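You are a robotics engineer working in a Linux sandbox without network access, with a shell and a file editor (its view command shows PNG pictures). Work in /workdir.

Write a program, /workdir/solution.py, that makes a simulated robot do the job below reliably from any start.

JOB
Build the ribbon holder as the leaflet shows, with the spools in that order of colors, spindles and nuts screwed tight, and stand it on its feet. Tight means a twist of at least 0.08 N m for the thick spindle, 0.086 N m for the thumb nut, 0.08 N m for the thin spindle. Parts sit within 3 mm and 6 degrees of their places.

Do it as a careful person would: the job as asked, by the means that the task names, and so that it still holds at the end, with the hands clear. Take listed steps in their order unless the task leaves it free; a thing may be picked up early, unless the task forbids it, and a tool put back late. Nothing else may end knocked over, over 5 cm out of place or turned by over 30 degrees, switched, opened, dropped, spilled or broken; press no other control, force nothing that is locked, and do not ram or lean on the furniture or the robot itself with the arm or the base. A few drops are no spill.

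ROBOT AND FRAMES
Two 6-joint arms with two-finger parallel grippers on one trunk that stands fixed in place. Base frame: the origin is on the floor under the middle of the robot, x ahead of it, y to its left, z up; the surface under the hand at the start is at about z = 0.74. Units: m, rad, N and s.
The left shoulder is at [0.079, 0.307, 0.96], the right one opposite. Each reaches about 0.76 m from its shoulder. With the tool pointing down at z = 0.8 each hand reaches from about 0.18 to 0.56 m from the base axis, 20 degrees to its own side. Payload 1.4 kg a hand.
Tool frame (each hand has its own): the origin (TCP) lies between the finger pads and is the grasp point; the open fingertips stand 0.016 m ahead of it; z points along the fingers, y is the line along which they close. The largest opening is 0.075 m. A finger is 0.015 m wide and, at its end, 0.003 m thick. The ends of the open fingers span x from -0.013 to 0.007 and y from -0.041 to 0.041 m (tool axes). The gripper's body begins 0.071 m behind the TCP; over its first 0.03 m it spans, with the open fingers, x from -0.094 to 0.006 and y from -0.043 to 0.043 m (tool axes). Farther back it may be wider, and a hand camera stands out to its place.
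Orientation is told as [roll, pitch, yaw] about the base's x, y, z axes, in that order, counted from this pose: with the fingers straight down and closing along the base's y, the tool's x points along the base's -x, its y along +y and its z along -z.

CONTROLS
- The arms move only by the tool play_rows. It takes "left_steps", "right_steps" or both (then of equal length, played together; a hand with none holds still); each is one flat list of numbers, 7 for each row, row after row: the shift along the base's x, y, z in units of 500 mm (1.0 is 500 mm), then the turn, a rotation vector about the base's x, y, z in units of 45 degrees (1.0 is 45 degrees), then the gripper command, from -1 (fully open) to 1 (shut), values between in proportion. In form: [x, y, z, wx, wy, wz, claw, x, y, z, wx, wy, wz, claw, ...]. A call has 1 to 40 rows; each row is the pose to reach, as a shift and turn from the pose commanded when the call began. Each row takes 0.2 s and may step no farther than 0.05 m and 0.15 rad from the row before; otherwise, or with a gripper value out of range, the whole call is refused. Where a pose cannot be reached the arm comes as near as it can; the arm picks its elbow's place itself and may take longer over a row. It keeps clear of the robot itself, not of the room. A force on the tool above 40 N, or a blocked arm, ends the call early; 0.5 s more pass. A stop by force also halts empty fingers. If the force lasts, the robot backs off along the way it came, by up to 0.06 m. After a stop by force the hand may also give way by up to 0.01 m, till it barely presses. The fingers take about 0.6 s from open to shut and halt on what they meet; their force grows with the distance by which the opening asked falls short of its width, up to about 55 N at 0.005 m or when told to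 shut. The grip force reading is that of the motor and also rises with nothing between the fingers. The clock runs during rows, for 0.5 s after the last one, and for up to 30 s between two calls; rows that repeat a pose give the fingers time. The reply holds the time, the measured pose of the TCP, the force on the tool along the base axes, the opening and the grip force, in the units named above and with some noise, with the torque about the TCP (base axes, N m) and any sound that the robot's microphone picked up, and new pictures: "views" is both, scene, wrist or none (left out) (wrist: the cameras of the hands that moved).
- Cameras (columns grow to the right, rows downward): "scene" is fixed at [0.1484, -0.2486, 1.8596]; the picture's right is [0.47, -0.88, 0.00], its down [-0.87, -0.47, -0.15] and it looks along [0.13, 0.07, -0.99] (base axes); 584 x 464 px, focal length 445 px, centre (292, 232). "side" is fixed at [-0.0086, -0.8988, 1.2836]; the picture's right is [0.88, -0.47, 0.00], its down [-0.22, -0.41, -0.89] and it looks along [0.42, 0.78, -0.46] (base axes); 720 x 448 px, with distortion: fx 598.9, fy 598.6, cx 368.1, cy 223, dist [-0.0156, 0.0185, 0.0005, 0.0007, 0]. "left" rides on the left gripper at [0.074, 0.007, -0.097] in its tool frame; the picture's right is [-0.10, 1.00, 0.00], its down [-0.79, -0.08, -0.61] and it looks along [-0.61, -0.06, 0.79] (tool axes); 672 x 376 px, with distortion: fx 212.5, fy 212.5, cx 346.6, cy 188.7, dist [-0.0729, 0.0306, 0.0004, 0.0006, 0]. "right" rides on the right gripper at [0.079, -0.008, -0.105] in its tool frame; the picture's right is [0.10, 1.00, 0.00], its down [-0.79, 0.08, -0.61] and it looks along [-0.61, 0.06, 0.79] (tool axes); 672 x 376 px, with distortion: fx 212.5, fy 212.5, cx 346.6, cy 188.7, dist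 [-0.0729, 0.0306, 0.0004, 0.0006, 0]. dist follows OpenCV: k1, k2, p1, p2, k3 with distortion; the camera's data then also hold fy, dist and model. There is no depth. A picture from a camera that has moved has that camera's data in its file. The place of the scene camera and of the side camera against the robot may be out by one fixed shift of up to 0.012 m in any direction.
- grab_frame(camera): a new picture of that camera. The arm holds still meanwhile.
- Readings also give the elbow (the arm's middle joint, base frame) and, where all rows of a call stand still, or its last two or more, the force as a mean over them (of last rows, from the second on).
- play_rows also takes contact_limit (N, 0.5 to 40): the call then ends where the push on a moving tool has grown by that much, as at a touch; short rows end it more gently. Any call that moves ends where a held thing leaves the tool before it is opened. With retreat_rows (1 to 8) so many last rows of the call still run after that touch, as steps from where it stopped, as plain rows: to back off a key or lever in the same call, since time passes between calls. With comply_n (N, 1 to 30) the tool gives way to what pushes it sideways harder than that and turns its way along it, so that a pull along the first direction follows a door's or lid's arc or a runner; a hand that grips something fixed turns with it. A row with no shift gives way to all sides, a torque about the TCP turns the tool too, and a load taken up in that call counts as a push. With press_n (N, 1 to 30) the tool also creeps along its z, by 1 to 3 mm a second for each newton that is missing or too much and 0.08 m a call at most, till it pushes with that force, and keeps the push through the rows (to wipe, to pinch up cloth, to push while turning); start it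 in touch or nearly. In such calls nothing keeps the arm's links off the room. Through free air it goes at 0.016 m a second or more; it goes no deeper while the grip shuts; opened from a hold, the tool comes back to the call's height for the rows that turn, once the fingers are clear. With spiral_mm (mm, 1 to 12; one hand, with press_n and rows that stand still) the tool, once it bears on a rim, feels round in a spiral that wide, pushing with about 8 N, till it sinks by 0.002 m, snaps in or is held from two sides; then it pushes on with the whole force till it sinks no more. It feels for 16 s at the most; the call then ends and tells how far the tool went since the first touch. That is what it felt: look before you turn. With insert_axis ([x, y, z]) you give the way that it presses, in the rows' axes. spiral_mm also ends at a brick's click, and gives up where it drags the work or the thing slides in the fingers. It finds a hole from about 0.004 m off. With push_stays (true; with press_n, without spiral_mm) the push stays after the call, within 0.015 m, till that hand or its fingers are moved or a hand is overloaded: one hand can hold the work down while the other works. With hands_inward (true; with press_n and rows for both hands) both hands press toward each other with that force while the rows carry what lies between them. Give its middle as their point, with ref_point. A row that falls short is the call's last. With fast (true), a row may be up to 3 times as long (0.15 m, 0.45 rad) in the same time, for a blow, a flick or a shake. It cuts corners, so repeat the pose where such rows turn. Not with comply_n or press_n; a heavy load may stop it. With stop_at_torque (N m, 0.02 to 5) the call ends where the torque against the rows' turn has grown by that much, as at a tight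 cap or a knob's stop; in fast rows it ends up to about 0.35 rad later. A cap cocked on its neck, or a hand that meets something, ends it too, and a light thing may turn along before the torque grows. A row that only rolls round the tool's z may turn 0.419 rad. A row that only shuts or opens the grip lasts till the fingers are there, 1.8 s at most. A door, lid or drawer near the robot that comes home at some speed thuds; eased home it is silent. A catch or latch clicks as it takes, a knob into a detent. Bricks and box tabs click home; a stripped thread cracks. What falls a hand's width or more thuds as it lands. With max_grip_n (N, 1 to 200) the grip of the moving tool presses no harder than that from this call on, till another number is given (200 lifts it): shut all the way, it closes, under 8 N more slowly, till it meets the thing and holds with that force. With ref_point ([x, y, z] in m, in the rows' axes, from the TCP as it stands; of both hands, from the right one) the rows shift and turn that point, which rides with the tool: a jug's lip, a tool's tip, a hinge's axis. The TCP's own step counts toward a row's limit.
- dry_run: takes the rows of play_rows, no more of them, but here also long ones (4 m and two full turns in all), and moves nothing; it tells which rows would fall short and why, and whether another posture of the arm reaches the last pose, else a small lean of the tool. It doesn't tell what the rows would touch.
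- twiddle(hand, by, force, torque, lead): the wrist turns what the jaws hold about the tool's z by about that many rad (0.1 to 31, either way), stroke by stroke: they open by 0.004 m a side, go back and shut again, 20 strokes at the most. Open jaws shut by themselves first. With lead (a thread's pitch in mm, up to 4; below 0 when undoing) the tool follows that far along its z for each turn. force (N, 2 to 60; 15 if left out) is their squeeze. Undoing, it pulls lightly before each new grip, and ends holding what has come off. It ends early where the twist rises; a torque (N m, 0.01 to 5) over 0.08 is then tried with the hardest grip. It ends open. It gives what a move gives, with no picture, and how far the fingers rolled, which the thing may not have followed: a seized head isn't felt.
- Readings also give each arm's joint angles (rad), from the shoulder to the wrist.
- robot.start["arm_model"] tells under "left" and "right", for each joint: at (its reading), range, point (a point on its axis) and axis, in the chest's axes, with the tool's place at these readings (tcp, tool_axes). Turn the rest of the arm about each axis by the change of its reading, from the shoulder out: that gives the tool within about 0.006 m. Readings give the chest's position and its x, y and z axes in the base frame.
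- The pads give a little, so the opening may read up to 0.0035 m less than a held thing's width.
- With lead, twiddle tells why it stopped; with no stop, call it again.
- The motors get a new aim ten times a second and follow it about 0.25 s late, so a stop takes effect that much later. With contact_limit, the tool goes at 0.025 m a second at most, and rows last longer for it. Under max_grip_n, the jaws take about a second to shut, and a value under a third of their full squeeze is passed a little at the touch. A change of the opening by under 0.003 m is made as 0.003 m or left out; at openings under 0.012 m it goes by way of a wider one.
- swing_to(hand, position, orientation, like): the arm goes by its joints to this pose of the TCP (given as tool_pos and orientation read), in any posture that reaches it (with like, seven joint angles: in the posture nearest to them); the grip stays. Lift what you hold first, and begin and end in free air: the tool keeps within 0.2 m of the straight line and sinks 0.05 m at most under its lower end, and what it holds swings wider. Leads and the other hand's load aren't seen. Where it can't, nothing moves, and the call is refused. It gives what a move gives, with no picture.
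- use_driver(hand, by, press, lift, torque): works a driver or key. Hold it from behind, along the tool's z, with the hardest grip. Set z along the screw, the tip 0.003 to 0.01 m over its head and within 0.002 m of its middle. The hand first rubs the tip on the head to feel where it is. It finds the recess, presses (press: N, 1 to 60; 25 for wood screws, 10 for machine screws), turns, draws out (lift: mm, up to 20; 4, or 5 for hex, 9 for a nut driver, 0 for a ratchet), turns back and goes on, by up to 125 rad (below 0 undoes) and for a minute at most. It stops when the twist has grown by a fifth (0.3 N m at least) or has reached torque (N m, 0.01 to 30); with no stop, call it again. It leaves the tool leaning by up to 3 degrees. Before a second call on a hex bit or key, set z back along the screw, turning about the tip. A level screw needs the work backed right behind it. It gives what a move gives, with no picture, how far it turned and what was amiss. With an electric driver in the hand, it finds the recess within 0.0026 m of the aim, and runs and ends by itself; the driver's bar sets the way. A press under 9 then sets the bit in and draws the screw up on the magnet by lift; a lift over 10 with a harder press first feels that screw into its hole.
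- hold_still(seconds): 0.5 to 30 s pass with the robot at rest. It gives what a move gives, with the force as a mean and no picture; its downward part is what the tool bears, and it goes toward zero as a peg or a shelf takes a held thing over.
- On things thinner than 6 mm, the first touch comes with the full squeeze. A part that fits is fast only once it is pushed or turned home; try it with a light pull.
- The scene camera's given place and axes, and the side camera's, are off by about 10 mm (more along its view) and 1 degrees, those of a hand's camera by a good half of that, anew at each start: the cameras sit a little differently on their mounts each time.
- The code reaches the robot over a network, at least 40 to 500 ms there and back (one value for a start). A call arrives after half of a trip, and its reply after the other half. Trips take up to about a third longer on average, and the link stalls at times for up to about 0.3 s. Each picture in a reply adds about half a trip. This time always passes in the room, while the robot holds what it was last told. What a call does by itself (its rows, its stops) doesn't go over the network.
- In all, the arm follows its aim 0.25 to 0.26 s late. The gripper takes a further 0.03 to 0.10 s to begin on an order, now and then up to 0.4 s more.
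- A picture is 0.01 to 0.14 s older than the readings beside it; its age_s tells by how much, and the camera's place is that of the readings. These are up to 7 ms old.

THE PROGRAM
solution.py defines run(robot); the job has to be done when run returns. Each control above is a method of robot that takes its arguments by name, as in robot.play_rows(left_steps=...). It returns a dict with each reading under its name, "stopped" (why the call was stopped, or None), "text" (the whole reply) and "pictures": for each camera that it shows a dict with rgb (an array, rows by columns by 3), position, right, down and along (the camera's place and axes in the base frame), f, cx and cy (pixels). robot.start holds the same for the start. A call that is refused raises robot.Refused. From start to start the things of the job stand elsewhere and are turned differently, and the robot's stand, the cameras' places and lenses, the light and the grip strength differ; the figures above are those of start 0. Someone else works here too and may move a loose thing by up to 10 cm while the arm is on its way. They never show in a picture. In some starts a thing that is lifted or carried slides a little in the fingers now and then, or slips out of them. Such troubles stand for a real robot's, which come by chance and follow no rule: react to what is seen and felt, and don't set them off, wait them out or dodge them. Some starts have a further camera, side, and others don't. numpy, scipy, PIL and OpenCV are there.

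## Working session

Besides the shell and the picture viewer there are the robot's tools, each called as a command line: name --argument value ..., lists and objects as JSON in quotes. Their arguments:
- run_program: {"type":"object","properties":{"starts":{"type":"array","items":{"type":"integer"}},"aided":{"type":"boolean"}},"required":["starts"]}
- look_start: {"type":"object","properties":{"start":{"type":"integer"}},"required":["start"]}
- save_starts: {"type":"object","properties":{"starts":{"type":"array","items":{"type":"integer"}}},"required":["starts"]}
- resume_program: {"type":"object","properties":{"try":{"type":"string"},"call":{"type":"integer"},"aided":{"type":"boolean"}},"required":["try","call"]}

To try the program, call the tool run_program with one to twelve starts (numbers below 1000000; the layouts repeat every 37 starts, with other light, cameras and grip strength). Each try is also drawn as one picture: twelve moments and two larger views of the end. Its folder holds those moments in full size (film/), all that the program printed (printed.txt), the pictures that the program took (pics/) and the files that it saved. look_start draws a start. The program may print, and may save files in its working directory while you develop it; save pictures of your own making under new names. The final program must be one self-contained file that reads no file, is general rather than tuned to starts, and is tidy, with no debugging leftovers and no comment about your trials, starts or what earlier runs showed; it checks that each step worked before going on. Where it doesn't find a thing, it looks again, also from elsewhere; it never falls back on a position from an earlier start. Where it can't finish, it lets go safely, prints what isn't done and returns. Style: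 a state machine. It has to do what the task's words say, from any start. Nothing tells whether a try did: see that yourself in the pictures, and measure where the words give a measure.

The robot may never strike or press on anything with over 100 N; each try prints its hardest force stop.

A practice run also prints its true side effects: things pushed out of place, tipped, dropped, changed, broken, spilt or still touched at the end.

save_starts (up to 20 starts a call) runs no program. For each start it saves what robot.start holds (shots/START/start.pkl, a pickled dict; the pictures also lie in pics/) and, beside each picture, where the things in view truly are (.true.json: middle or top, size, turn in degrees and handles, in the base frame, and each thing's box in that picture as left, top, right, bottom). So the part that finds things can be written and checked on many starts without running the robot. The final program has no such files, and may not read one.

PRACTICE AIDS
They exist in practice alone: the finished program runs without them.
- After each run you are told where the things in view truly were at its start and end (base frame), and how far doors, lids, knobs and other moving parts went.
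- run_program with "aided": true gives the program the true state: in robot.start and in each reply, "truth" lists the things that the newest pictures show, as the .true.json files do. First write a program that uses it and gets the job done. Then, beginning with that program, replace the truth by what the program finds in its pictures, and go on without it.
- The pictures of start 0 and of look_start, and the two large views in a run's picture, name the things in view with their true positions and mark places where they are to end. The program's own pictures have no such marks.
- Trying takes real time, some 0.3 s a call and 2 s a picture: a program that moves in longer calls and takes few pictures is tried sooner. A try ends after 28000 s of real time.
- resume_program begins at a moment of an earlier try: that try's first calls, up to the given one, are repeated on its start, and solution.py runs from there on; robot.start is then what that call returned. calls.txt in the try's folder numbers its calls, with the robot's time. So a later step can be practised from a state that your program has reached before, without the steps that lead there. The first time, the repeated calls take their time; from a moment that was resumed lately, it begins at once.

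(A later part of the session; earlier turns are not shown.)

run_program --starts '[189,209,188,193,192,212,217,199,208,214,220,195]' --aided true

```text
start 189: the program ran to its end; ended at 2819 s after 1051 calls; force stops 0; side effects: none; picture: runs/040_start189/film.png
truly, at the start (base frame, m): threaded end panel middle [0.408, 0.036, 0.755], turned -86.0 degrees; broad ribbon spool middle [0.569, 0.16, 0.765], turned 149.0 degrees; broad ribbon spool middle [0.259, 0.433, 0.765], turned -126.0 degrees; broad ribbon spool middle [0.361, 0.38, 0.765], turned -107.0 degrees; narrow ribbon spool middle [0.262, -0.086, 0.759], turned 131.0 degrees; narrow ribbon spool middle [0.508, 0.391, 0.759], turned -20.0 degrees; narrow ribbon spool middle [0.544, 0.275, 0.759], turned -93.0 degrees; narrow ribbon spool middle [0.443, 0.233, 0.759], turned 141.0 degrees; narrow ribbon spool middle [0.313, 0.015, 0.759], turned 104.0 degrees; cross rail middle [0.323, -0.331, 0.815], turned -86.0 degrees; plain end panel middle [0.448, -0.262, 0.794], turned -86.0 degrees; thick spindle middle [0.316, -0.231, 0.822], turned -86.0 degrees; thumb nut middle [0.294, 0.103, 0.757], turned -17.0 degrees; thin spindle middle [0.319, -0.281, 0.822], turned -86.0 degrees; thumb nut middle [0.235, -0.16, 0.751], turned 103.0 degrees; ribbon holder project board middle [0.423, 0.037, 0.752], turned -86.0 degrees
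truly, at the end (base frame, m): threaded end panel middle [0.293, -0.102, 0.795], turned 106.0 degrees; broad ribbon spool middle [0.304, -0.057, 0.801], turned 106.0 degrees; broad ribbon spool middle [0.336, -0.048, 0.801], turned 103.0 degrees; broad ribbon spool middle [0.367, -0.039, 0.8], turned -72.0 degrees; narrow ribbon spool middle [0.32, -0.135, 0.803], turned 106.0 degrees; narrow ribbon spool middle [0.339, -0.13, 0.802], turned 107.0 degrees; narrow ribbon spool middle [0.359, -0.124, 0.802], turned -76.0 degrees; narrow ribbon spool middle [0.378, -0.119, 0.802], turned -74.0 degrees; narrow ribbon spool middle [0.398, -0.113, 0.801], turned -74.0 degrees; cross rail middle [0.349, -0.087, 0.764], turned 105.0 degrees; plain end panel middle [0.405, -0.07, 0.794], turned -74.0 degrees; thick spindle middle [0.345, -0.045, 0.802], turned -75.0 degrees; thumb nut middle [0.429, -0.104, 0.802], turned -74.0 degrees; thin spindle middle [0.367, -0.122, 0.803], turned 105.0 degrees; thumb nut middle [0.407, -0.027, 0.801], turned 104.0 degrees
take_part: the right hand can't get at the nut 2.
make_room: the holder won't go to its place.

start 209: the program ran to its end; ended at 3438 s after 1128 calls; force stops 0; side effects: none; picture: runs/040_start209/film.png
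truly, at the start (base frame, m): threaded end panel middle [0.384, 0.093, 0.755], turned -90.0 degrees; broad ribbon spool middle [0.511, 0.461, 0.765], turned -161.0 degrees; broad ribbon spool middle [0.281, 0.304, 0.765], turned 147.0 degrees; broad ribbon spool middle [0.358, 0.396, 0.765], turned 178.0 degrees; narrow ribbon spool middle [0.522, 0.183, 0.759], turned -34.0 degrees; narrow ribbon spool middle [0.207, 0.428, 0.759], turned 18.0 degrees; narrow ribbon spool middle [0.511, 0.306, 0.759], turned -172.0 degrees; narrow ribbon spool middle [0.356, 0.482, 0.759], turned 125.0 degrees; narrow ribbon spool middle [0.211, 0.183, 0.759], turned 60.0 degrees; cross rail middle [0.277, -0.268, 0.815], turned -90.0 degrees; plain end panel middle [0.406, -0.207, 0.794], turned -90.0 degrees; thick spindle middle [0.276, -0.168, 0.822], turned -90.0 degrees; thumb nut middle [0.197, -0.185, 0.754], turned 92.0 degrees; thin spindle middle [0.277, -0.218, 0.822], turned -90.0 degrees; thumb nut middle [0.534, 0.099, 0.757], turned 90.0 degrees; ribbon holder project board middle [0.399, 0.093, 0.752], turned -90.0 degrees
truly, at the end (base frame, m): threaded end panel middle [0.317, -0.137, 0.795], turned 106.0 degrees; broad ribbon spool middle [0.328, -0.092, 0.801], turned 110.0 degrees; broad ribbon spool middle [0.359, -0.083, 0.801], turned -74.0 degrees; broad ribbon spool middle [0.391, -0.074, 0.8], turned -75.0 degrees; narrow ribbon spool middle [0.343, -0.17, 0.802], turned 106.0 degrees; narrow ribbon spool middle [0.362, -0.165, 0.802], turned 106.0 degrees; narrow ribbon spool middle [0.382, -0.159, 0.802], turned 106.0 degrees; narrow ribbon spool middle [0.401, -0.154, 0.801], turned 106.0 degrees; narrow ribbon spool middle [0.42, -0.149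, 0.801], turned -74.0 degrees; cross rail middle [0.372, -0.122, 0.764], turned 106.0 degrees; plain end panel middle [0.429, -0.106, 0.794], turned 106.0 degrees; thick spindle middle [0.368, -0.081, 0.802], turned -74.0 degrees; thumb nut middle [0.431, -0.063, 0.801], turned -73.0 degrees; thin spindle middle [0.39, -0.157, 0.803], turned 106.0 degrees; thumb nut middle [0.453, -0.14, 0.802], turned -74.0 degrees
make_room: the fingers missed the nut.
take_part: the right hand can't get at the nut 2.
take_part: the right hand can't get at the nut 2.

start 188: the program ran to its end; ended at 2631 s after 959 calls; force stops 0; side effects: none; picture: runs/040_start188/film.png
truly, at the start (base frame, m): threaded end panel middle [0.48, 0.088, 0.755], turned -91.0 degrees; broad ribbon spool middle [0.296, 0.289, 0.763], turned -30.0 degrees; broad ribbon spool middle [0.437, 0.229, 0.765], turned -107.0 degrees; broad ribbon spool middle [0.638, 0.235, 0.765], turned 128.0 degrees; narrow ribbon spool middle [0.318, 0.127, 0.759], turned 36.0 degrees; narrow ribbon spool middle [0.39, 0.51, 0.759], turned -117.0 degrees; narrow ribbon spool middle [0.63, 0.354, 0.759], turned -14.0 degrees; narrow ribbon spool middle [0.388, 0.312, 0.759], turned 97.0 degrees; narrow ribbon spool middle [0.543, 0.279, 0.759], turned -140.0 degrees; cross rail middle [0.365, -0.271, 0.815], turned -91.0 degrees; plain end panel middle [0.496, -0.212, 0.794], turned -91.0 degrees; thick spindle middle [0.366, -0.171, 0.822], turned -91.0 degrees; thumb nut middle [0.422, -0.228, 0.757], turned -26.0 degrees; thin spindle middle [0.366, -0.221, 0.822], turned -91.0 degrees; thumb nut middle [0.291, -0.237, 0.751], turned 126.0 degrees; ribbon holder project board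 middle [0.495, 0.088, 0.752], turned -91.0 degrees
truly, at the end (base frame, m): threaded end panel middle [0.474, -0.106, 0.795], turned -117.0 degrees; broad ribbon spool middle [0.436, -0.131, 0.801], turned 63.0 degrees; broad ribbon spool middle [0.406, -0.116, 0.8], turned 64.0 degrees; broad ribbon spool middle [0.377, -0.101, 0.8], turned 61.0 degrees; narrow ribbon spool middle [0.478, -0.063, 0.802], turned -116.0 degrees; narrow ribbon spool middle [0.46, -0.054, 0.801], turned -117.0 degrees; narrow ribbon spool middle [0.442, -0.044, 0.801], turned 95.0 degrees; narrow ribbon spool middle [0.424, -0.035, 0.801], turned -117.0 degrees; narrow ribbon spool middle [0.406, -0.026, 0.801], turned 60.0 degrees; cross rail middle [0.423, -0.079, 0.764], turned -118.0 degrees; plain end panel middle [0.371, -0.052, 0.794], turned -117.0 degrees; thick spindle middle [0.398, -0.112, 0.802], turned 61.0 degrees; thumb nut middle [0.376, -0.011, 0.802], turned -117.0 degrees; thin spindle middle [0.434, -0.04, 0.802], turned 63.0 degrees; thumb nut middle [0.34, -0.082, 0.801], turned -118.0 degrees
survey: the board and its racks are not to be seen.
take_part: the right hand can't get at the nut 2.

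start 193: the program ran to its end; ended at 2553 s after 912 calls; force stops 0; side effects: none; picture: runs/040_start193/film.png
truly, at the start (base frame, m): threaded end panel middle [0.537, 0.069, 0.755], turned -91.0 degrees; broad ribbon spool middle [0.589, 0.364, 0.765], turned -166.0 degrees; broad ribbon spool middle [0.63, 0.057, 0.765], turned -180.0 degrees; broad ribbon spool middle [0.474, 0.214, 0.765], turned 2.0 degrees; narrow ribbon spool middle [0.676, 0.28, 0.759], turned 131.0 degrees; narrow ribbon spool middle [0.388, 0.151, 0.759], turned 87.0 degrees; narrow ribbon spool middle [0.701, 0.114, 0.759], turned 165.0 degrees; narrow ribbon spool middle [0.374, 0.371, 0.759], turned 164.0 degrees; narrow ribbon spool middle [0.449, 0.352, 0.759], turned 7.0 degrees; cross rail middle [0.422, -0.29, 0.815], turned -91.0 degrees; plain end panel middle [0.553, -0.232, 0.794], turned -91.0 degrees; thick spindle middle [0.423, -0.19, 0.822], turned -91.0 degrees; thumb nut middle [0.469, -0.379, 0.752], turned -20.0 degrees; thin spindle middle [0.422, -0.24, 0.822], turned -91.0 degrees; thumb nut middle [0.336, -0.052, 0.748], turned 17.0 degrees
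truly, at the end (base frame, m): threaded end panel middle [0.385, -0.157, 0.794], turned 89.0 degrees; broad ribbon spool middle [0.408, -0.118, 0.801], turned 89.0 degrees; broad ribbon spool middle [0.441, -0.118, 0.8], turned 53.0 degrees; broad ribbon spool middle [0.474, -0.118, 0.8], turned 89.0 degrees; narrow ribbon spool middle [0.4, -0.197, 0.801], turned -90.0 degrees; narrow ribbon spool middle [0.42, -0.197, 0.8], turned 90.0 degrees; narrow ribbon spool middle [0.441, -0.198, 0.8], turned -91.0 degrees; narrow ribbon spool middle [0.461, -0.198, 0.8], turned 88.0 degrees; narrow ribbon spool middle [0.481, -0.199, 0.8], turned -91.0 degrees; cross rail middle [0.443, -0.158, 0.763], turned -91.0 degrees; plain end panel middle [0.501, -0.159, 0.794], turned -91.0 degrees; thick spindle middle [0.45, -0.118, 0.802], turned 118.0 degrees; thumb nut middle [0.515, -0.119, 0.801], turned -92.0 degrees; thin spindle middle [0.449, -0.198, 0.802], turned -90.0 degrees; thumb nut middle [0.514, -0.199, 0.801], turned 89.0 degrees
start_thread: the thin didn't go into its place.
take_part: the right hand can't get at the nut 2.

start 192: the program ran to its end; ended at 2613 s after 858 calls; force stops 0; side effects: none; picture: runs/040_start192/film.png
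truly, at the start (base frame, m): threaded end panel middle [0.379, 0.034, 0.755], turned -90.0 degrees; broad ribbon spool middle [0.504, 0.245, 0.765], turned -93.0 degrees; broad ribbon spool middle [0.544, 0.158, 0.765], turned -166.0 degrees; broad ribbon spool middle [0.35, 0.387, 0.765], turned 130.0 degrees; narrow ribbon spool middle [0.27, 0.063, 0.759], turned -109.0 degrees; narrow ribbon spool middle [0.446, 0.392, 0.759], turned 67.0 degrees; narrow ribbon spool middle [0.379, 0.168, 0.759], turned 155.0 degrees; narrow ribbon spool middle [0.195, 0.378, 0.756], turned 37.0 degrees; narrow ribbon spool middle [0.351, 0.252, 0.759], turned 73.0 degrees; cross rail middle [0.268, -0.326, 0.815], turned -90.0 degrees; plain end panel middle [0.398, -0.267, 0.794], turned -90.0 degrees; thick spindle middle [0.268, -0.226, 0.822], turned -90.0 degrees; thumb nut middle [0.241, -0.097, 0.757], turned 177.0 degrees; thin spindle middle [0.268, -0.276, 0.822], turned -90.0 degrees; thumb nut middle [0.469, -0.174, 0.757], turned 113.0 degrees; ribbon holder project board middle [0.394, 0.033, 0.752], turned -90.0 degrees
truly, at the end (base frame, m): threaded end panel middle [0.274, -0.132, 0.794], turned 122.0 degrees; broad ribbon spool middle [0.272, -0.086, 0.801], turned -55.0 degrees; broad ribbon spool middle [0.301, -0.068, 0.8], turned -58.0 degrees; broad ribbon spool middle [0.329, -0.051, 0.8], turned 122.0 degrees; narrow ribbon spool middle [0.309, -0.157, 0.801], turned 121.0 degrees; narrow ribbon spool middle [0.326, -0.147, 0.801], turned -59.0 degrees; narrow ribbon spool middle [0.343, -0.137, 0.801], turned -59.0 degrees; narrow ribbon spool middle [0.36, -0.126, 0.8], turned -58.0 degrees; narrow ribbon spool middle [0.377, -0.115, 0.8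], turned -59.0 degrees; cross rail middle [0.324, -0.102, 0.763], turned -58.0 degrees; plain end panel middle [0.373, -0.071, 0.794], turned 122.0 degrees; thick spindle middle [0.309, -0.064, 0.802], turned -58.0 degrees; thumb nut middle [0.406, -0.098, 0.801], turned -58.0 degrees; thin spindle middle [0.351, -0.132, 0.802], turned 121.0 degrees; thumb nut middle [0.364, -0.03, 0.801], turned 122.0 degrees
take_part: the fingers missed the teal.

start 212: the program ran to its end; ended at 2440 s after 792 calls; force stops 0; side effects: none; picture: runs/040_start212/film.png
truly, at the start (base frame, m): threaded end panel middle [0.385, -0.181, 0.755], turned -90.0 degrees; broad ribbon spool middle [0.202, -0.127, 0.764], turned -97.0 degrees; broad ribbon spool middle [0.504, -0.154, 0.765], turned 175.0 degrees; broad ribbon spool middle [0.346, 0.238, 0.765], turned 89.0 degrees; narrow ribbon spool middle [0.502, -0.023, 0.759], turned 43.0 degrees; narrow ribbon spool middle [0.238, 0.222, 0.759], turned -105.0 degrees; narrow ribbon spool middle [0.452, 0.243, 0.759], turned 27.0 degrees; narrow ribbon spool middle [0.525, 0.164, 0.759], turned -82.0 degrees; narrow ribbon spool middle [0.232, 0.075, 0.759], turned -80.0 degrees; cross rail middle [0.275, -0.541, 0.815], turned -90.0 degrees; plain end panel middle [0.405, -0.481, 0.794], turned -90.0 degrees; thick spindle middle [0.275, -0.441, 0.822], turned -90.0 degrees; thumb nut middle [0.475, -0.343, 0.757], turned -49.0 degrees; thin spindle middle [0.275, -0.491, 0.822], turned -90.0 degrees; thumb nut middle [0.348, -0.612, 0.757], turned -49.0 degrees; ribbon holder project board middle [0.4, -0.181, 0.752], turned -90.0 degrees
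truly, at the end (base frame, m): threaded end panel middle [0.326, -0.089, 0.755], turned 167.0 degrees; broad ribbon spool middle [0.286, -0.088, 0.777], turned -37.0 degrees; broad ribbon spool middle [0.285, -0.088, 0.81], turned 60.0 degrees; broad ribbon spool middle [0.286, -0.088, 0.843], turned 0.0 degrees; narrow ribbon spool middle [0.363, -0.105, 0.771], turned -76.0 degrees; narrow ribbon spool middle [0.363, -0.105, 0.791], turned -6.0 degrees; narrow ribbon spool middle [0.362, -0.106, 0.811], turned 77.0 degrees; narrow ribbon spool middle [0.362, -0.107, 0.831], turned -46.0 degrees; narrow ribbon spool middle [0.363, -0.106, 0.851], turned -179.0 degrees; cross rail middle [0.333, -0.06, 0.813], turned -145.0 degrees; plain end panel middle [0.326, -0.089, 0.871], turned -13.0 degrees; thick spindle middle [0.285, -0.088, 0.82], turned -46.0 degrees; thumb nut middle [0.413, -0.212, 0.757], turned 24.0 degrees; thin spindle middle [0.363, -0.106, 0.82], turned -132.0 degrees; thumb nut middle [0.348, -0.612, 0.757], turned -49.0 degrees; ribbon holder project board middle [0.4, -0.181, 0.752], turned -90.0 degrees
take_part: the fingers missed the orange.
start_thread: the right arm was stopped: stopped in row 8 (right hand): the held thing left the tool; the commanded pose is now the measured one.
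check_part: the nut 1 is not at its place.
take_part: the right hand can't get at the nut 1.
take_part: there is no free place for the nut 1.
take_part: there is no free place for the nut 1.
take_part: the right hand can't get at the nut 1.
take_part: the right hand can't get at the nut 1.
take_part: there is no free place for the nut 1.
take_part: there is no free place for the nut 1.
take_part: the right hand can't get at the nut 1.
take_part: the right hand can't get at the nut 1.
Not mounted: nut 1, nut 2.
The holder has not been stood on its feet.

start 217: the program ran to its end; ended at 2445 s after 829 calls; force stops 0; side effects: none; picture: runs/040_start217/film.png
truly, at the start (base frame, m): threaded end panel middle [0.366, -0.224, 0.755], turned -93.0 degrees; broad ribbon spool middle [0.273, -0.15, 0.765], turned -84.0 degrees; broad ribbon spool middle [0.533, 0.096, 0.765], turned 50.0 degrees; broad ribbon spool middle [0.478, 0.191, 0.765], turned 35.0 degrees; narrow ribbon spool middle [0.347, -0.003, 0.759], turned 152.0 degrees; narrow ribbon spool middle [0.195, 0.028, 0.756], turned -94.0 degrees; narrow ribbon spool middle [0.302, 0.203, 0.759], turned 106.0 degrees; narrow ribbon spool middle [0.493, -0.023, 0.759], turned -93.0 degrees; narrow ribbon spool middle [0.24, -0.054, 0.759], turned -98.0 degrees; cross rail middle [0.236, -0.578, 0.815], turned -93.0 degrees; plain end panel middle [0.369, -0.525, 0.794], turned -93.0 degrees; thick spindle middle [0.241, -0.478, 0.822], turned -93.0 degrees; thumb nut middle [0.305, -0.544, 0.757], turned -154.0 degrees; thin spindle middle [0.239, -0.528, 0.822], turned -93.0 degrees; thumb nut middle [0.469, -0.136, 0.757], turned 70.0 degrees; ribbon holder project board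 middle [0.381, -0.225, 0.752], turned -93.0 degrees
truly, at the end (base frame, m): threaded end panel middle [0.259, -0.228, 0.794], turned 94.0 degrees; broad ribbon spool middle [0.279, -0.186, 0.801], turned 94.0 degrees; broad ribbon spool middle [0.312, -0.185, 0.801], turned -86.0 degrees; broad ribbon spool middle [0.345, -0.182, 0.801], turned 93.0 degrees; narrow ribbon spool middle [0.278, -0.267, 0.801], turned -86.0 degrees; narrow ribbon spool middle [0.298, -0.266, 0.801], turned 94.0 degrees; narrow ribbon spool middle [0.317, -0.264, 0.801], turned -86.0 degrees; narrow ribbon spool middle [0.337, -0.263, 0.801], turned 94.0 degrees; narrow ribbon spool middle [0.358, -0.262, 0.801], turned 94.0 degrees; cross rail middle [0.317, -0.225, 0.763], turned 93.0 degrees; plain end panel middle [0.375, -0.221, 0.794], turned -86.0 degrees; thick spindle middle [0.321, -0.184, 0.802], turned -86.0 degrees; thumb nut middle [0.386, -0.18, 0.802], turned -86.0 degrees; thin spindle middle [0.326, -0.264, 0.802], turned 94.0 degrees; thumb nut middle [0.391, -0.26, 0.802], turned 94.0 degrees; ribbon holder project board middle [0.382, -0.226, 0.752], turned -93.0 degrees
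lay_on: the left hand's camera doesn't see the studs.
lay_on: the left hand's camera doesn't see the studs.
lay_on: a pose was out of the left arm's reach.
lay_on: the left hand's camera doesn't see the studs.
lay_on: the left hand's camera doesn't see the studs.
lay_on: a pose was out of the left arm's reach.

start 199: the program ran to its end; ended at 2686 s after 895 calls; force stops 0; side effects: none; picture: runs/040_start199/film.png
truly, at the start (base frame, m): threaded end panel middle [0.518, 0.045, 0.755], turned -88.0 degrees; broad ribbon spool middle [0.353, 0.47, 0.765], turned -33.0 degrees; broad ribbon spool middle [0.53, 0.284, 0.765], turned -53.0 degrees; broad ribbon spool middle [0.531, 0.457, 0.765], turned 36.0 degrees; narrow ribbon spool middle [0.356, 0.156, 0.759], turned -138.0 degrees; narrow ribbon spool middle [0.618, 0.429, 0.759], turned 154.0 degrees; narrow ribbon spool middle [0.662, 0.07, 0.759], turned 81.0 degrees; narrow ribbon spool middle [0.527, 0.185, 0.759], turned -99.0 degrees; narrow ribbon spool middle [0.623, 0.263, 0.759], turned -51.0 degrees; cross rail middle [0.418, -0.318, 0.815], turned -88.0 degrees; plain end panel middle [0.546, -0.254, 0.794], turned -88.0 degrees; thick spindle middle [0.415, -0.218, 0.822], turned -88.0 degrees; thumb nut middle [0.56, -0.126, 0.757], turned 44.0 degrees; thin spindle middle [0.417, -0.268, 0.822], turned -88.0 degrees; thumb nut middle [0.64, 0.172, 0.757], turned -174.0 degrees; ribbon holder project board middle [0.533, 0.046, 0.752], turned -88.0 degrees
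truly, at the end (base frame, m): threaded end panel middle [0.496, -0.087, 0.795], turned -91.0 degrees; broad ribbon spool middle [0.473, -0.127, 0.801], turned 89.0 degrees; broad ribbon spool middle [0.44, -0.126, 0.801], turned 90.0 degrees; broad ribbon spool middle [0.407, -0.126, 0.801], turned 89.0 degrees; narrow ribbon spool middle [0.481, -0.047, 0.801], turned -90.0 degrees; narrow ribbon spool middle [0.461, -0.047, 0.801], turned -90.0 degrees; narrow ribbon spool middle [0.441, -0.047, 0.801], turned 90.0 degrees; narrow ribbon spool middle [0.421, -0.047, 0.801], turned 89.0 degrees; narrow ribbon spool middle [0.4, -0.046, 0.8], turned -90.0 degrees; cross rail middle [0.438, -0.086, 0.764], turned -91.0 degrees; plain end panel middle [0.38, -0.085, 0.794], turned 89.0 degrees; thick spindle middle [0.431, -0.127, 0.803], turned 89.0 degrees; thumb nut middle [0.367, -0.046, 0.802], turned 89.0 degrees; thin spindle middle [0.432, -0.047, 0.802], turned -91.0 degrees; thumb nut middle [0.366, -0.126, 0.802], turned -91.0 degrees

start 208: the program ran to its end; ended at 2506 s after 909 calls; force stops 0; side effects: none; picture: runs/040_start208/film.png
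truly, at the start (base frame, m): threaded end panel middle [0.524, 0.053, 0.755], turned -91.0 degrees; broad ribbon spool middle [0.596, 0.36, 0.765], turned 119.0 degrees; broad ribbon spool middle [0.51, 0.232, 0.765], turned -114.0 degrees; broad ribbon spool middle [0.449, 0.483, 0.765], turned 175.0 degrees; narrow ribbon spool middle [0.375, 0.113, 0.759], turned 27.0 degrees; narrow ribbon spool middle [0.417, 0.357, 0.759], turned 126.0 degrees; narrow ribbon spool middle [0.686, 0.314, 0.759], turned -138.0 degrees; narrow ribbon spool middle [0.397, 0.029, 0.759], turned 172.0 degrees; narrow ribbon spool middle [0.648, 0.237, 0.759], turned -177.0 degrees; cross rail middle [0.41, -0.305, 0.815], turned -91.0 degrees; plain end panel middle [0.54, -0.247, 0.794], turned -91.0 degrees; thick spindle middle [0.411, -0.205, 0.822], turned -91.0 degrees; thumb nut middle [0.504, -0.196, 0.757], turned 103.0 degrees; thin spindle middle [0.41, -0.255, 0.822], turned -91.0 degrees; thumb nut middle [0.357, -0.349, 0.757], turned -133.0 degrees; ribbon holder project board middle [0.539, 0.053, 0.752], turned -91.0 degrees
truly, at the end (base frame, m): threaded end panel middle [0.373, -0.17, 0.796], turned 92.0 degrees; broad ribbon spool middle [0.394, -0.129, 0.801], turned 90.0 degrees; broad ribbon spool middle [0.427, -0.128, 0.801], turned 91.0 degrees; broad ribbon spool middle [0.46, -0.128, 0.8], turned 90.0 degrees; narrow ribbon spool middle [0.39, -0.209, 0.803], turned -88.0 degrees; narrow ribbon spool middle [0.41, -0.209, 0.803], turned 92.0 degrees; narrow ribbon spool middle [0.43, -0.208, 0.803], turned 92.0 degrees; narrow ribbon spool middle [0.45, -0.208, 0.802], turned 92.0 degrees; narrow ribbon spool middle [0.47, -0.207, 0.802], turned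 90.0 degrees; cross rail middle [0.43, -0.169, 0.764], turned -83.0 degrees; plain end panel middle [0.489, -0.167, 0.794], turned -88.0 degrees; thick spindle middle [0.436, -0.128, 0.802], turned -100.0 degrees; thumb nut middle [0.504, -0.206, 0.803], turned 97.0 degrees; thin spindle middle [0.439, -0.208, 0.804], turned -87.0 degrees; thumb nut middle [0.502, -0.126, 0.801], turned -88.0 degrees
start_thread: the nut 1 didn't go into its place.

start 214: the program ran to its end; ended at 3690 s after 930 calls; force stops 0; side effects: none; picture: runs/040_start214/film.png
truly, at the start (base frame, m): threaded end panel middle [0.488, -0.014, 0.755], turned -90.0 degrees; broad ribbon spool middle [0.657, 0.01, 0.765], turned 162.0 degrees; broad ribbon spool middle [0.465, 0.289, 0.765], turned 15.0 degrees; broad ribbon spool middle [0.549, 0.387, 0.765], turned 118.0 degrees; narrow ribbon spool middle [0.319, -0.048, 0.759], turned 136.0 degrees; narrow ribbon spool middle [0.402, 0.422, 0.759], turned -14.0 degrees; narrow ribbon spool middle [0.361, 0.151, 0.759], turned -61.0 degrees; narrow ribbon spool middle [0.329, 0.051, 0.759], turned -151.0 degrees; narrow ribbon spool middle [0.345, 0.308, 0.759], turned 11.0 degrees; cross rail middle [0.377, -0.373, 0.815], turned -90.0 degrees; plain end panel middle [0.507, -0.314, 0.794], turned -90.0 degrees; thick spindle middle [0.377, -0.273, 0.822], turned -90.0 degrees; thumb nut middle [0.289, -0.166, 0.748], turned -89.0 degrees; thin spindle middle [0.377, -0.323, 0.822], turned -90.0 degrees; thumb nut middle [0.429, -0.328, 0.757], turned -128.0 degrees; ribbon holder project board middle [0.503, -0.014, 0.752], turned -90.0 degrees
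truly, at the end (base frame, m): threaded end panel middle [0.391, -0.125, 0.755], turned 168.0 degrees; broad ribbon spool middle [0.35, -0.125, 0.777], turned -176.0 degrees; broad ribbon spool middle [0.351, -0.125, 0.81], turned -136.0 degrees; broad ribbon spool middle [0.351, -0.125, 0.843], turned -43.0 degrees; narrow ribbon spool middle [0.429, -0.14, 0.771], turned -160.0 degrees; narrow ribbon spool middle [0.429, -0.141, 0.791], turned -112.0 degrees; narrow ribbon spool middle [0.43, -0.141, 0.811], turned -178.0 degrees; narrow ribbon spool middle [0.428, -0.142, 0.831], turned 62.0 degrees; narrow ribbon spool middle [0.429, -0.142, 0.851], turned 78.0 degrees; cross rail middle [0.397, -0.096, 0.813], turned 180.0 degrees; plain end panel middle [0.392, -0.126, 0.871], turned 169.0 degrees; thick spindle middle [0.35, -0.125, 0.82], turned -80.0 degrees; thumb nut middle [0.289, -0.166, 0.748], turned -89.0 degrees; thin spindle middle [0.429, -0.141, 0.82], turned -152.0 degrees; thumb nut middle [0.429, -0.141, 0.885], turned -32.0 degrees
start_thread: the nut 1 didn't go into its place.
take_part: the right hand can't get at the nut 2.
make_room: the holder won't go to its place.
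make_room: the holder won't go to its place.
make_room: the holder won't go to its place.
make_room: the holder won't go to its place.
make_room: the holder won't go to its place.
make_room: the holder won't go to its place.
make_room: the holder won't go to its place.
make_room: the holder won't go to its place.
make_room: the holder won't go to its place.
make_room: the holder won't go to its place.
Not mounted: nut 2.
The holder has not been stood on its feet.

start 220: the program ran to its end; ended at 2223 s after 784 calls; force stops 0; side effects: none; picture: runs/040_start220/film.png
truly, at the start (base frame, m): threaded end panel middle [0.524, -0.133, 0.755], turned -91.0 degrees; broad ribbon spool middle [0.631, 0.009, 0.765], turned 126.0 degrees; broad ribbon spool middle [0.69, 0.116, 0.765], turned 40.0 degrees; broad ribbon spool middle [0.563, 0.199, 0.765], turned 171.0 degrees; narrow ribbon spool middle [0.336, -0.271, 0.756], turned -108.0 degrees; narrow ribbon spool middle [0.488, 0.112, 0.759], turned -162.0 degrees; narrow ribbon spool middle [0.503, 0.003, 0.759], turned 21.0 degrees; narrow ribbon spool middle [0.455, 0.201, 0.759], turned -85.0 degrees; narrow ribbon spool middle [0.402, -0.105, 0.759], turned -147.0 degrees; cross rail middle [0.41, -0.491, 0.815], turned -91.0 degrees; plain end panel middle [0.541, -0.433, 0.794], turned -91.0 degrees; thick spindle middle [0.411, -0.391, 0.822], turned -91.0 degrees; thumb nut middle [0.47, -0.457, 0.757], turned -41.0 degrees; thin spindle middle [0.411, -0.441, 0.822], turned -91.0 degrees; thumb nut middle [0.627, -0.251, 0.757], turned 44.0 degrees; ribbon holder project board middle [0.539, -0.133, 0.752], turned -91.0 degrees
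truly, at the end (base frame, m): threaded end panel middle [0.377, -0.275, 0.795], turned 91.0 degrees; broad ribbon spool middle [0.4, -0.235, 0.801], turned 91.0 degrees; broad ribbon spool middle [0.433, -0.234, 0.801], turned -91.0 degrees; broad ribbon spool middle [0.466, -0.234, 0.8], turned -89.0 degrees; narrow ribbon spool middle [0.395, -0.315, 0.802], turned 91.0 degrees; narrow ribbon spool middle [0.415, -0.315, 0.802], turned 88.0 degrees; narrow ribbon spool middle [0.435, -0.315, 0.802], turned -85.0 degrees; narrow ribbon spool middle [0.455, -0.315, 0.801], turned -89.0 degrees; narrow ribbon spool middle [0.476, -0.315, 0.801], turned 93.0 degrees; cross rail middle [0.435, -0.276, 0.764], turned 90.0 degrees; plain end panel middle [0.494, -0.274, 0.794], turned 91.0 degrees; thick spindle middle [0.442, -0.235, 0.802], turned 88.0 degrees; thumb nut middle [0.508, -0.314, 0.802], turned -89.0 degrees; thin spindle middle [0.443, -0.315, 0.803], turned 90.0 degrees; thumb nut middle [0.507, -0.234, 0.801], turned -89.0 degrees

start 195: the program ran to its end; ended at 2317 s after 855 calls; force stops 0; side effects: none; picture: runs/040_start195/film.png
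truly, at the start (base frame, m): threaded end panel middle [0.507, -0.117, 0.755], turned -91.0 degrees; broad ribbon spool middle [0.649, -0.009, 0.765], turned 127.0 degrees; broad ribbon spool middle [0.413, 0.312, 0.765], turned -110.0 degrees; broad ribbon spool middle [0.568, 0.316, 0.765], turned -118.0 degrees; narrow ribbon spool middle [0.387, -0.192, 0.759], turned 87.0 degrees; narrow ribbon spool middle [0.389, 0.034, 0.759], turned -100.0 degrees; narrow ribbon spool middle [0.417, -0.06, 0.759], turned 10.0 degrees; narrow ribbon spool middle [0.646, 0.181, 0.759], turned 140.0 degrees; narrow ribbon spool middle [0.468, 0.014, 0.759], turned -167.0 degrees; cross rail middle [0.393, -0.476, 0.815], turned -91.0 degrees; plain end panel middle [0.524, -0.417, 0.794], turned -91.0 degrees; thick spindle middle [0.394, -0.376, 0.822], turned -91.0 degrees; thumb nut middle [0.369, -0.548, 0.757], turned 51.0 degrees; thin spindle middle [0.394, -0.426, 0.822], turned -91.0 degrees; thumb nut middle [0.59, -0.457, 0.757], turned -152.0 degrees; ribbon holder project board middle [0.522, -0.117, 0.752], turned -91.0 degrees
truly, at the end (base frame, m): threaded end panel middle [0.359, -0.243, 0.796], turned 92.0 degrees; broad ribbon spool middle [0.38, -0.202, 0.801], turned -93.0 degrees; broad ribbon spool middle [0.413, -0.202, 0.801], turned 91.0 degrees; broad ribbon spool middle [0.446, -0.2, 0.8], turned 93.0 degrees; narrow ribbon spool middle [0.377, -0.282, 0.803], turned 91.0 degrees; narrow ribbon spool middle [0.397, -0.282, 0.803], turned 91.0 degrees; narrow ribbon spool middle [0.417, -0.281, 0.802], turned 90.0 degrees; narrow ribbon spool middle [0.437, -0.281, 0.802], turned -88.0 degrees; narrow ribbon spool middle [0.457, -0.28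, 0.802], turned 93.0 degrees; cross rail middle [0.416, -0.243, 0.764], turned 91.0 degrees; plain end panel middle [0.475, -0.24, 0.794], turned 92.0 degrees; thick spindle middle [0.423, -0.201, 0.802], turned 73.0 degrees; thumb nut middle [0.49, -0.279, 0.803], turned 93.0 degrees; thin spindle middle [0.425, -0.281, 0.804], turned 89.0 degrees; thumb nut middle [0.488, -0.199, 0.801], turned -84.0 degrees
take_part: the right hand can't get at the nut 2.
take_part: a pose was out of the right arm's reach.
```

```bash
cd /workdir; grep -n "TROUBLE" runs/040_start212/notes.txt | head -20; n=$(grep -n "NEXT take_part \['nut 1'\]" runs/040_start212/notes.txt | head -1 | cut -d: -f1); tail -n +$n runs/040_start212/notes.txt | cut -c1-260 | head -90
```

```text
170:!!! [362] TROUBLE take_part ['orange'] the fingers missed the orange
322:!!! [632] TROUBLE start_thread ['nut 1'] the right arm was stopped: stopped in row 8 (right hand): the held thing left the tool; the commanded pose is now the measured one
331:!!! [649] TROUBLE check_part ['nut 1'] the nut 1 is not at its place
335:!!! [653] TROUBLE take_part ['nut 1'] the right hand can't get at the nut 1
342:!!! [666] TROUBLE take_part ['nut 1'] there is no free place for the nut 1
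350:!!! [682] TROUBLE take_part ['nut 1'] there is no free place for the nut 1
359:!!! [699] TROUBLE take_part ['nut 1'] the right hand can't get at the nut 1
368:!!! [718] TROUBLE take_part ['nut 1'] the right hand can't get at the nut 1
375:!!! [730] TROUBLE take_part ['nut 1'] there is no free place for the nut 1
383:!!! [745] TROUBLE take_part ['nut 1'] there is no free place for the nut 1
394:!!! [772] TROUBLE take_part ['nut 1'] the right hand can't get at the nut 1
403:!!! [791] TROUBLE take_part ['nut 1'] the right hand can't get at the nut 1
=== call 624 time 1847.1 cpu 179 NEXT take_part ['nut 1']
  [627] locate r nut 1 True [ 492.2 -323.8  764. ] yaw 114.2 tilt [-0. -0.] 0.46/68 0.41/68 0.57/69 TRUE [ 475 -343  757] y-49.0 t0
  [630] grip r nut 1 t 1867.2 [ 492.1 -327.5  766.3] yaw -80.8 tilt [0.  0.1] roll -94.7 aim-p [0.1 0.3 1.1] open 26.8 F [-0.5  0.6  0.4] Mz -0.02
=== call 631 time 1869.5 cpu 180 NEXT start_thread ['nut 1']
   [632] SAYS ['heard: thud', 'stopped in row 8 (right hand): the held thing left the tool; the commanded pose is now the measured one']
!!! [632] TROUBLE start_thread ['nut 1'] the right arm was stopped: stopped in row 8 (right hand): the held thing left the tool; the commanded pose is now the measured one
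=== call 632 time 1873.2 cpu 181 NEXT recover ['nut 1']
=== call 632 time 1873.2 cpu 181 NEXT check_part ['nut 1']
  [635] locate r threaded panel True [330.9 -79.8 761.6] yaw -99.5 tilt [-0.1  0.8] 0.69/144 0.73/143 TRUE [326 -89 755] y167.0 t0
  [637] locate r threaded panel True [329.1 -78.6 761.7] yaw -100.0 tilt [-0.1  0.5] 0.05/57 0.79/254 0.80/254 TRUE [326 -89 755] y167.0 t0
  [641] locate r threaded panel True [329.4 -79.  762. ] yaw -99.9 tilt [-0.1  0.1] 0.07/44 0.79/230 0.79/230 TRUE [326 -89 755] y167.0 t0
  [645] locate l threaded panel True [330.2 -77.2 763. ] yaw -99.9 tilt [-0.   0.9] 0.07/54 0.69/349 0.70/349 TRUE [326 -89 755] y167.0 t0
  [649] locate l threaded panel True [328.4 -76.8 761.7] yaw -100.0 tilt [-0.   0.6] 0.15/60 0.75/311 0.75/311 TRUE [326 -89 755] y167.0 t0
  [649] height nut 1 None 0.07/60
!!! [649] TROUBLE check_part ['nut 1'] the nut 1 is not at its place
=== call 649 time 1914.9 cpu 185 NEXT place_holder ['nut 1']
=== call 649 time 1914.9 cpu 185 NEXT take_part ['nut 1']
  [653] locate r nut 1 True [ 466.8 -169.9  747.6] yaw -21.1 tilt [0.2 0.6] 0.41/68 0.32/66 0.94/68 TRUE [ 457 -188  757] y34.0 t180
!!! [653] TROUBLE take_part ['nut 1'] the right hand can't get at the nut 1
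=== call 653 time 1929.7 cpu 188 NEXT recover ['nut 1']
=== call 654 time 1933.2 cpu 188 NEXT place_holder ['nut 1']
=== call 654 time 1933.2 cpu 188 NEXT take_part ['nut 1']
  [657] locate r nut 1 False [ 466.8 -169.9  747.6] yaw -21.1 tilt [0.2 0.6] 1.00/58 TRUE [ 457 -188  757] y34.0 t180
  [660] locate r nut 1 True [ 466.1 -173.2  748.3] yaw 105.0 tilt [-10.2  -2.7] 0.45/64 0.53/70 0.96/68 TRUE [ 457 -188  757] y34.0 t180
  [665] grip r nut 1 t 1980.9 [ 464.8 -167.4  770.5] yaw 91.5 tilt [23.7 -2.3] roll 96.0 aim-p [ 0.  -0.1  0.7] open 26.6 F [-0.1  0.   0.4] Mz 0.02
!!! [666] TROUBLE take_part ['nut 1'] there is no free place for the nut 1
=== call 666 time 1983.2 cpu 212 NEXT recover ['nut 1']
  [669] let go t 1994.8 [ 467.3 -167.4  773.5] yaw 92.0 tilt [23.5 -2.6] roll 95.6 aim-p [-2.5  0.2 -3. ] open 45.6 F [ 0.1 -1.4  0.1] Mz -0.04
=== call 670 time 1997.3 cpu 212 NEXT place_holder ['nut 1']
=== call 670 time 1997.3 cpu 212 NEXT take_part ['nut 1']
  [673] locate r nut 1 False [ 468.6 -173.5  751.3] yaw 90.1 tilt [-10.4  -3.1] 1.00/58 TRUE [ 458 -189  757] y36.0 t180
  [676] locate r nut 1 True [ 467.3 -172.5  748.1] yaw 105.7 tilt [-9.9 -2.8] 0.45/64 0.45/65 0.90/68 TRUE [ 458 -189  757] y36.0 t180
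  [681] grip r nut 1 t 2041.2 [ 466.2 -166.8  769.6] yaw 91.9 tilt [24.1 -2.1] roll 95.5 aim-p [-0.2 -0.   1.1] open 26.6 F [ 1.   0.5 -0.3] Mz -0.02
!!! [682] TROUBLE take_part ['nut 1'] there is no free place for the nut 1
=== call 682 time 2043.5 cpu 237 NEXT recover ['nut 1']
  [685] let go t 2055.0 [ 466.8 -166.6  773.4] yaw 92.3 tilt [24.  -2.3] roll 95.1 aim-p [-0.6 -0.2 -3.8] open 45.6 F [ 0.2 -0.5 -0.9] Mz 0.04
=== call 686 time 2057.5 cpu 237 NEXT place_holder ['nut 1']
=== call 686 time 2057.5 cpu 237 NEXT take_part ['nut 1']
  [689] locate r nut 1 True [ 467.4 -173.2  762.5] yaw 4.7 tilt [-0.  0.] 1.00/57 TRUE [ 458 -190  757] y35.0 t180
  [691] grip r nut 1 t 2087.9 [ 466.8 -172.5  771.8] yaw 95.0 tilt [15.5  1.4] roll 93.0 aim-p [ 0.2 -0.2 -0.7] open 26.8 F [-2.8  1.2  0.6] Mz -0.02
  [695] let go t 2096.2 [ 456.1 -177.8  778.7] yaw 90.3 tilt [14.9 -0.7] roll 97.8 aim-p [-2.4  0.2 -3.3] open 45.7 F [0.3 0.  0.2] Mz -0.01
  [699] locate r nut 1 True [ 455.4 -177.6  747.4] yaw -27.1 tilt [0.5 0.9] 0.49/65 0.52/64 0.94/69 TRUE [ 446 -194  757] y30.0 t180
!!! [699] TROUBLE take_part ['nut 1'] the right hand can't get at the nut 1
=== call 699 time 2104.5 cpu 257 NEXT recover ['nut 1']
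=== call 699 time 2104.5 cpu 257 NEXT place_holder ['nut 1']
=== call 699 time 2104.5 cpu 257 NEXT take_part ['nut 1']
  [702] locate r nut 1 False [ 455.4 -177.6  747.4] yaw -27.1 tilt [0.5 0.9] 0.97/58 TRUE [ 446 -194  757] y30.0 t180
  [705] locate r nut 1 True [ 455.2 -176.5  762.1] yaw -111.7 tilt [ 0. -0.] 0.42/64 0.45/66 0.75/69 TRUE [ 446 -194  757] y30.0 t180
  [710] grip r nut 1 t 2152.1 [ 455.  -178.   769.7] yaw 83.3 tilt [22.2 -2.7] roll 102.6 aim-p [0.1 0.6 1. ] open 26.6 F [-1.5  0.5 -0.5] Mz 0.05
  [714] let go t 2160.2 [ 439.9 -198.6  775.6] yaw 90.0 tilt [22.  -0.1] roll 92.1 aim-p [-0.1  2.9 -2.1] open 46.5 F [-0.8 -0.4 -0.1] Mz 0.01
  [718] locate r nut 1 True [ 439.8 -198.7  748. ] yaw 4.6 tilt [-0.1  1.1] 0.38/64 0.52/64 0.90/69 TRUE [ 428 -214  757] y36.0 t180
!!! [718] TROUBLE take_part ['nut 1'] the right hand can't get at the nut 1
=== call 718 time 2170.5 cpu 278 NEXT recover ['nut 1']
=== call 718 time 2170.5 cpu 278 NEXT place_holder ['nut 1']
=== call 718 time 2170.5 cpu 278 NEXT take_part ['nut 1']
  [721] locate r nut 1 False [ 439.8 -198.7  748. ] yaw 4.6 tilt [-0.1  1.1] 0.98/58 TRUE [ 428 -214  757] y36.0 t180
  [724] locate r nut 1 True [ 439.3 -200.1  748.2] yaw 108.6 tilt [-10.   -3.4] 0.56/64 0.55/66 0.90/68 TRUE [ 428 -214  757] y36.0 t180
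  [729] grip r nut 1 t 2225.4 [ 436.8 -193.8  771.1] yaw 94.9 tilt [23.8 -0.7] roll 88.0 aim-p [ 0.6 -0.6  0.2] open 26.6 F [ 0.3 -0.3 -0.3] Mz -0.04
!!! [730] TROUBLE take_part ['nut 1'] there is no free place for the nut 1
=== call 730 time 2227.7 cpu 309 NEXT recover ['nut 1']
  [733] let go t 2238.8 [ 438.4 -193.4  771.8] yaw 94.9 tilt [23.7 -0.9] roll 88.2 aim-p [-1.6 -0.3 -0.6] open 45.6 F [-1.1 -0.4 -0.8] Mz 0.01
=== call 734 time 2241.3 cpu 309 NEXT place_holder ['nut 1']
=== call 734 time 2241.3 cpu 309 NEXT take_part ['nut 1']
  [737] locate r nut 1 False [ 439.8 -200.   748.8] yaw 93.3 tilt [-10.1  -3.2] 0.98/58 TRUE [ 428 -214  757] y37.0 t180
  [740] locate r nut 1 True [ 438.9 -199.7  748.1] yaw 114.3 tilt [-9.1 -4.1] 0.50/64 0.29/66 0.87/69 TRUE [ 428 -214  757] y37.0 t180
  [744] grip r nut 1 t 2284.2 [ 438.2 -196.2  772.3] yaw 100.8 tilt [23.9  1.3] roll 81.4 aim-p [-0.6  1.1 -0.5] open 26.7 F [ 0.2 -0.4  0.4] Mz -0.01
!!! [745] TROUBLE take_part ['nut 1'] there is no free place for the nut 1
=== call 745 time 2286.5 cpu 337 NEXT recover ['nut 1']
  [748] let go t 2298.6 [ 437.5 -198.6  775. ] yaw 101.1 tilt [23.8  1.3] roll 80.7 aim-p [ 0.8  2.3 -2.7] open 45.4 F [ 0.3 -1.   0.7] Mz -0.02
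=== call 749 time 2301.1 cpu 337 NEXT place_holder ['nut 1']
=== call 749 time 2301.1 cpu 337 NEXT take_part ['nut 1']
  [754] locate r nut 1 False [ 439.3 -202.3  750.8] yaw 99.3 tilt [-9.6 -4.6] 1.00/58 TRUE [ 427 -218  757] y36.0 t180
  [757] locate r nut 1 True [ 436.9 -200.5  762.6] yaw -96.0 tilt [ 0.1 -0. ] 0.46/65 0.43/65 0.78/69 TRUE [ 427 -218  757] y36.0 t180
  [762] locate r nut 1 True [ 437.6 -200.9  762.8] yaw 115.9 tilt [-0. -0.] 0.42/65 0.47/64 0.81/68 TRUE [ 427 -218  757] y36.0 t180
  [764] grip r nut 1 t 2347.5 [ 436.6 -200.9  773.1] yaw 101.1 tilt [14.6  2.7] roll 83.3 aim-p [ 0.5  0.3 -1.1] open 26.8 F [-2.5  0.1  0.2] Mz -0.03
  [768] let go t 2355.8 [ 440.1 -195.6  779.2] yaw 89.9 tilt [14.5 -0.2] roll 95.6 aim-p [-0.4  1.6 -2.8] open 45.7 F [-1.1  0.6  0.1] Mz 0.02
  [772] locate r nut 1 True [ 439.7 -195.2  747.9] yaw -39.4 tilt [0.4 0.5] 0.34/64 0.45/64 0.91/69 TRUE [ 429 -212  757] y25.0 t180
!!! [772] TROUBLE take_part ['nut 1'] the right hand can't get at the nut 1
=== call 772 time 2366.1 cpu 357 NEXT recover ['nut 1']
=== call 772 time 2366.1 cpu 357 NEXT place_holder ['nut 1']
=== call 772 time 2366.1 cpu 357 NEXT take_part ['nut 1']
  [775] locate r nut 1 False [ 439.7 -195.2  747.9] yaw -39.4 tilt [0.4 0.5] 0.98/58 TRUE [ 429 -212  757] y25.0 t180
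  [778] locate r nut 1 True [ 439.2 -195.2  762.3] yaw -119.1 tilt [ 0. -0.] 0.52/64 0.55/66 0.82/68 TRUE [ 429 -212  757] y25.0 t180
  [783] grip r nut 1 t 2417.9 [ 439.8 -195.8  772.3] yaw 91.0 tilt [28.9  0.4] roll 88.7 aim-p [-0.5 -0.7 -0.2] open 26.7 F [0.8 0.2 0.8] Mz -0.02
  [787] let go t 2426.0 [ 424.6 -196.1  778.3] yaw 90.6 tilt [28.5 -0.4] roll 89.5 aim-p [ 0.1  0.6 -2.3] open 45.7 F [-1.6  0.8 -0.1] Mz 0.03
  [791] locate r nut 1 True [ 424.4 -196.1  748.1] yaw 18.6 tilt [-0.4  1.1] 0.53/64 0.53/64 0.90/69 TRUE [ 413 -212  757] y24.0 t180
!!! [791] TROUBLE take_part ['nut 1'] the right hand can't get at the nut 1
=== call 791 time 2436.2 cpu 382 NEXT recover ['nut 1']
=== call 792 time 2440.2 cpu 382 NEXT done ['nut 1']
```

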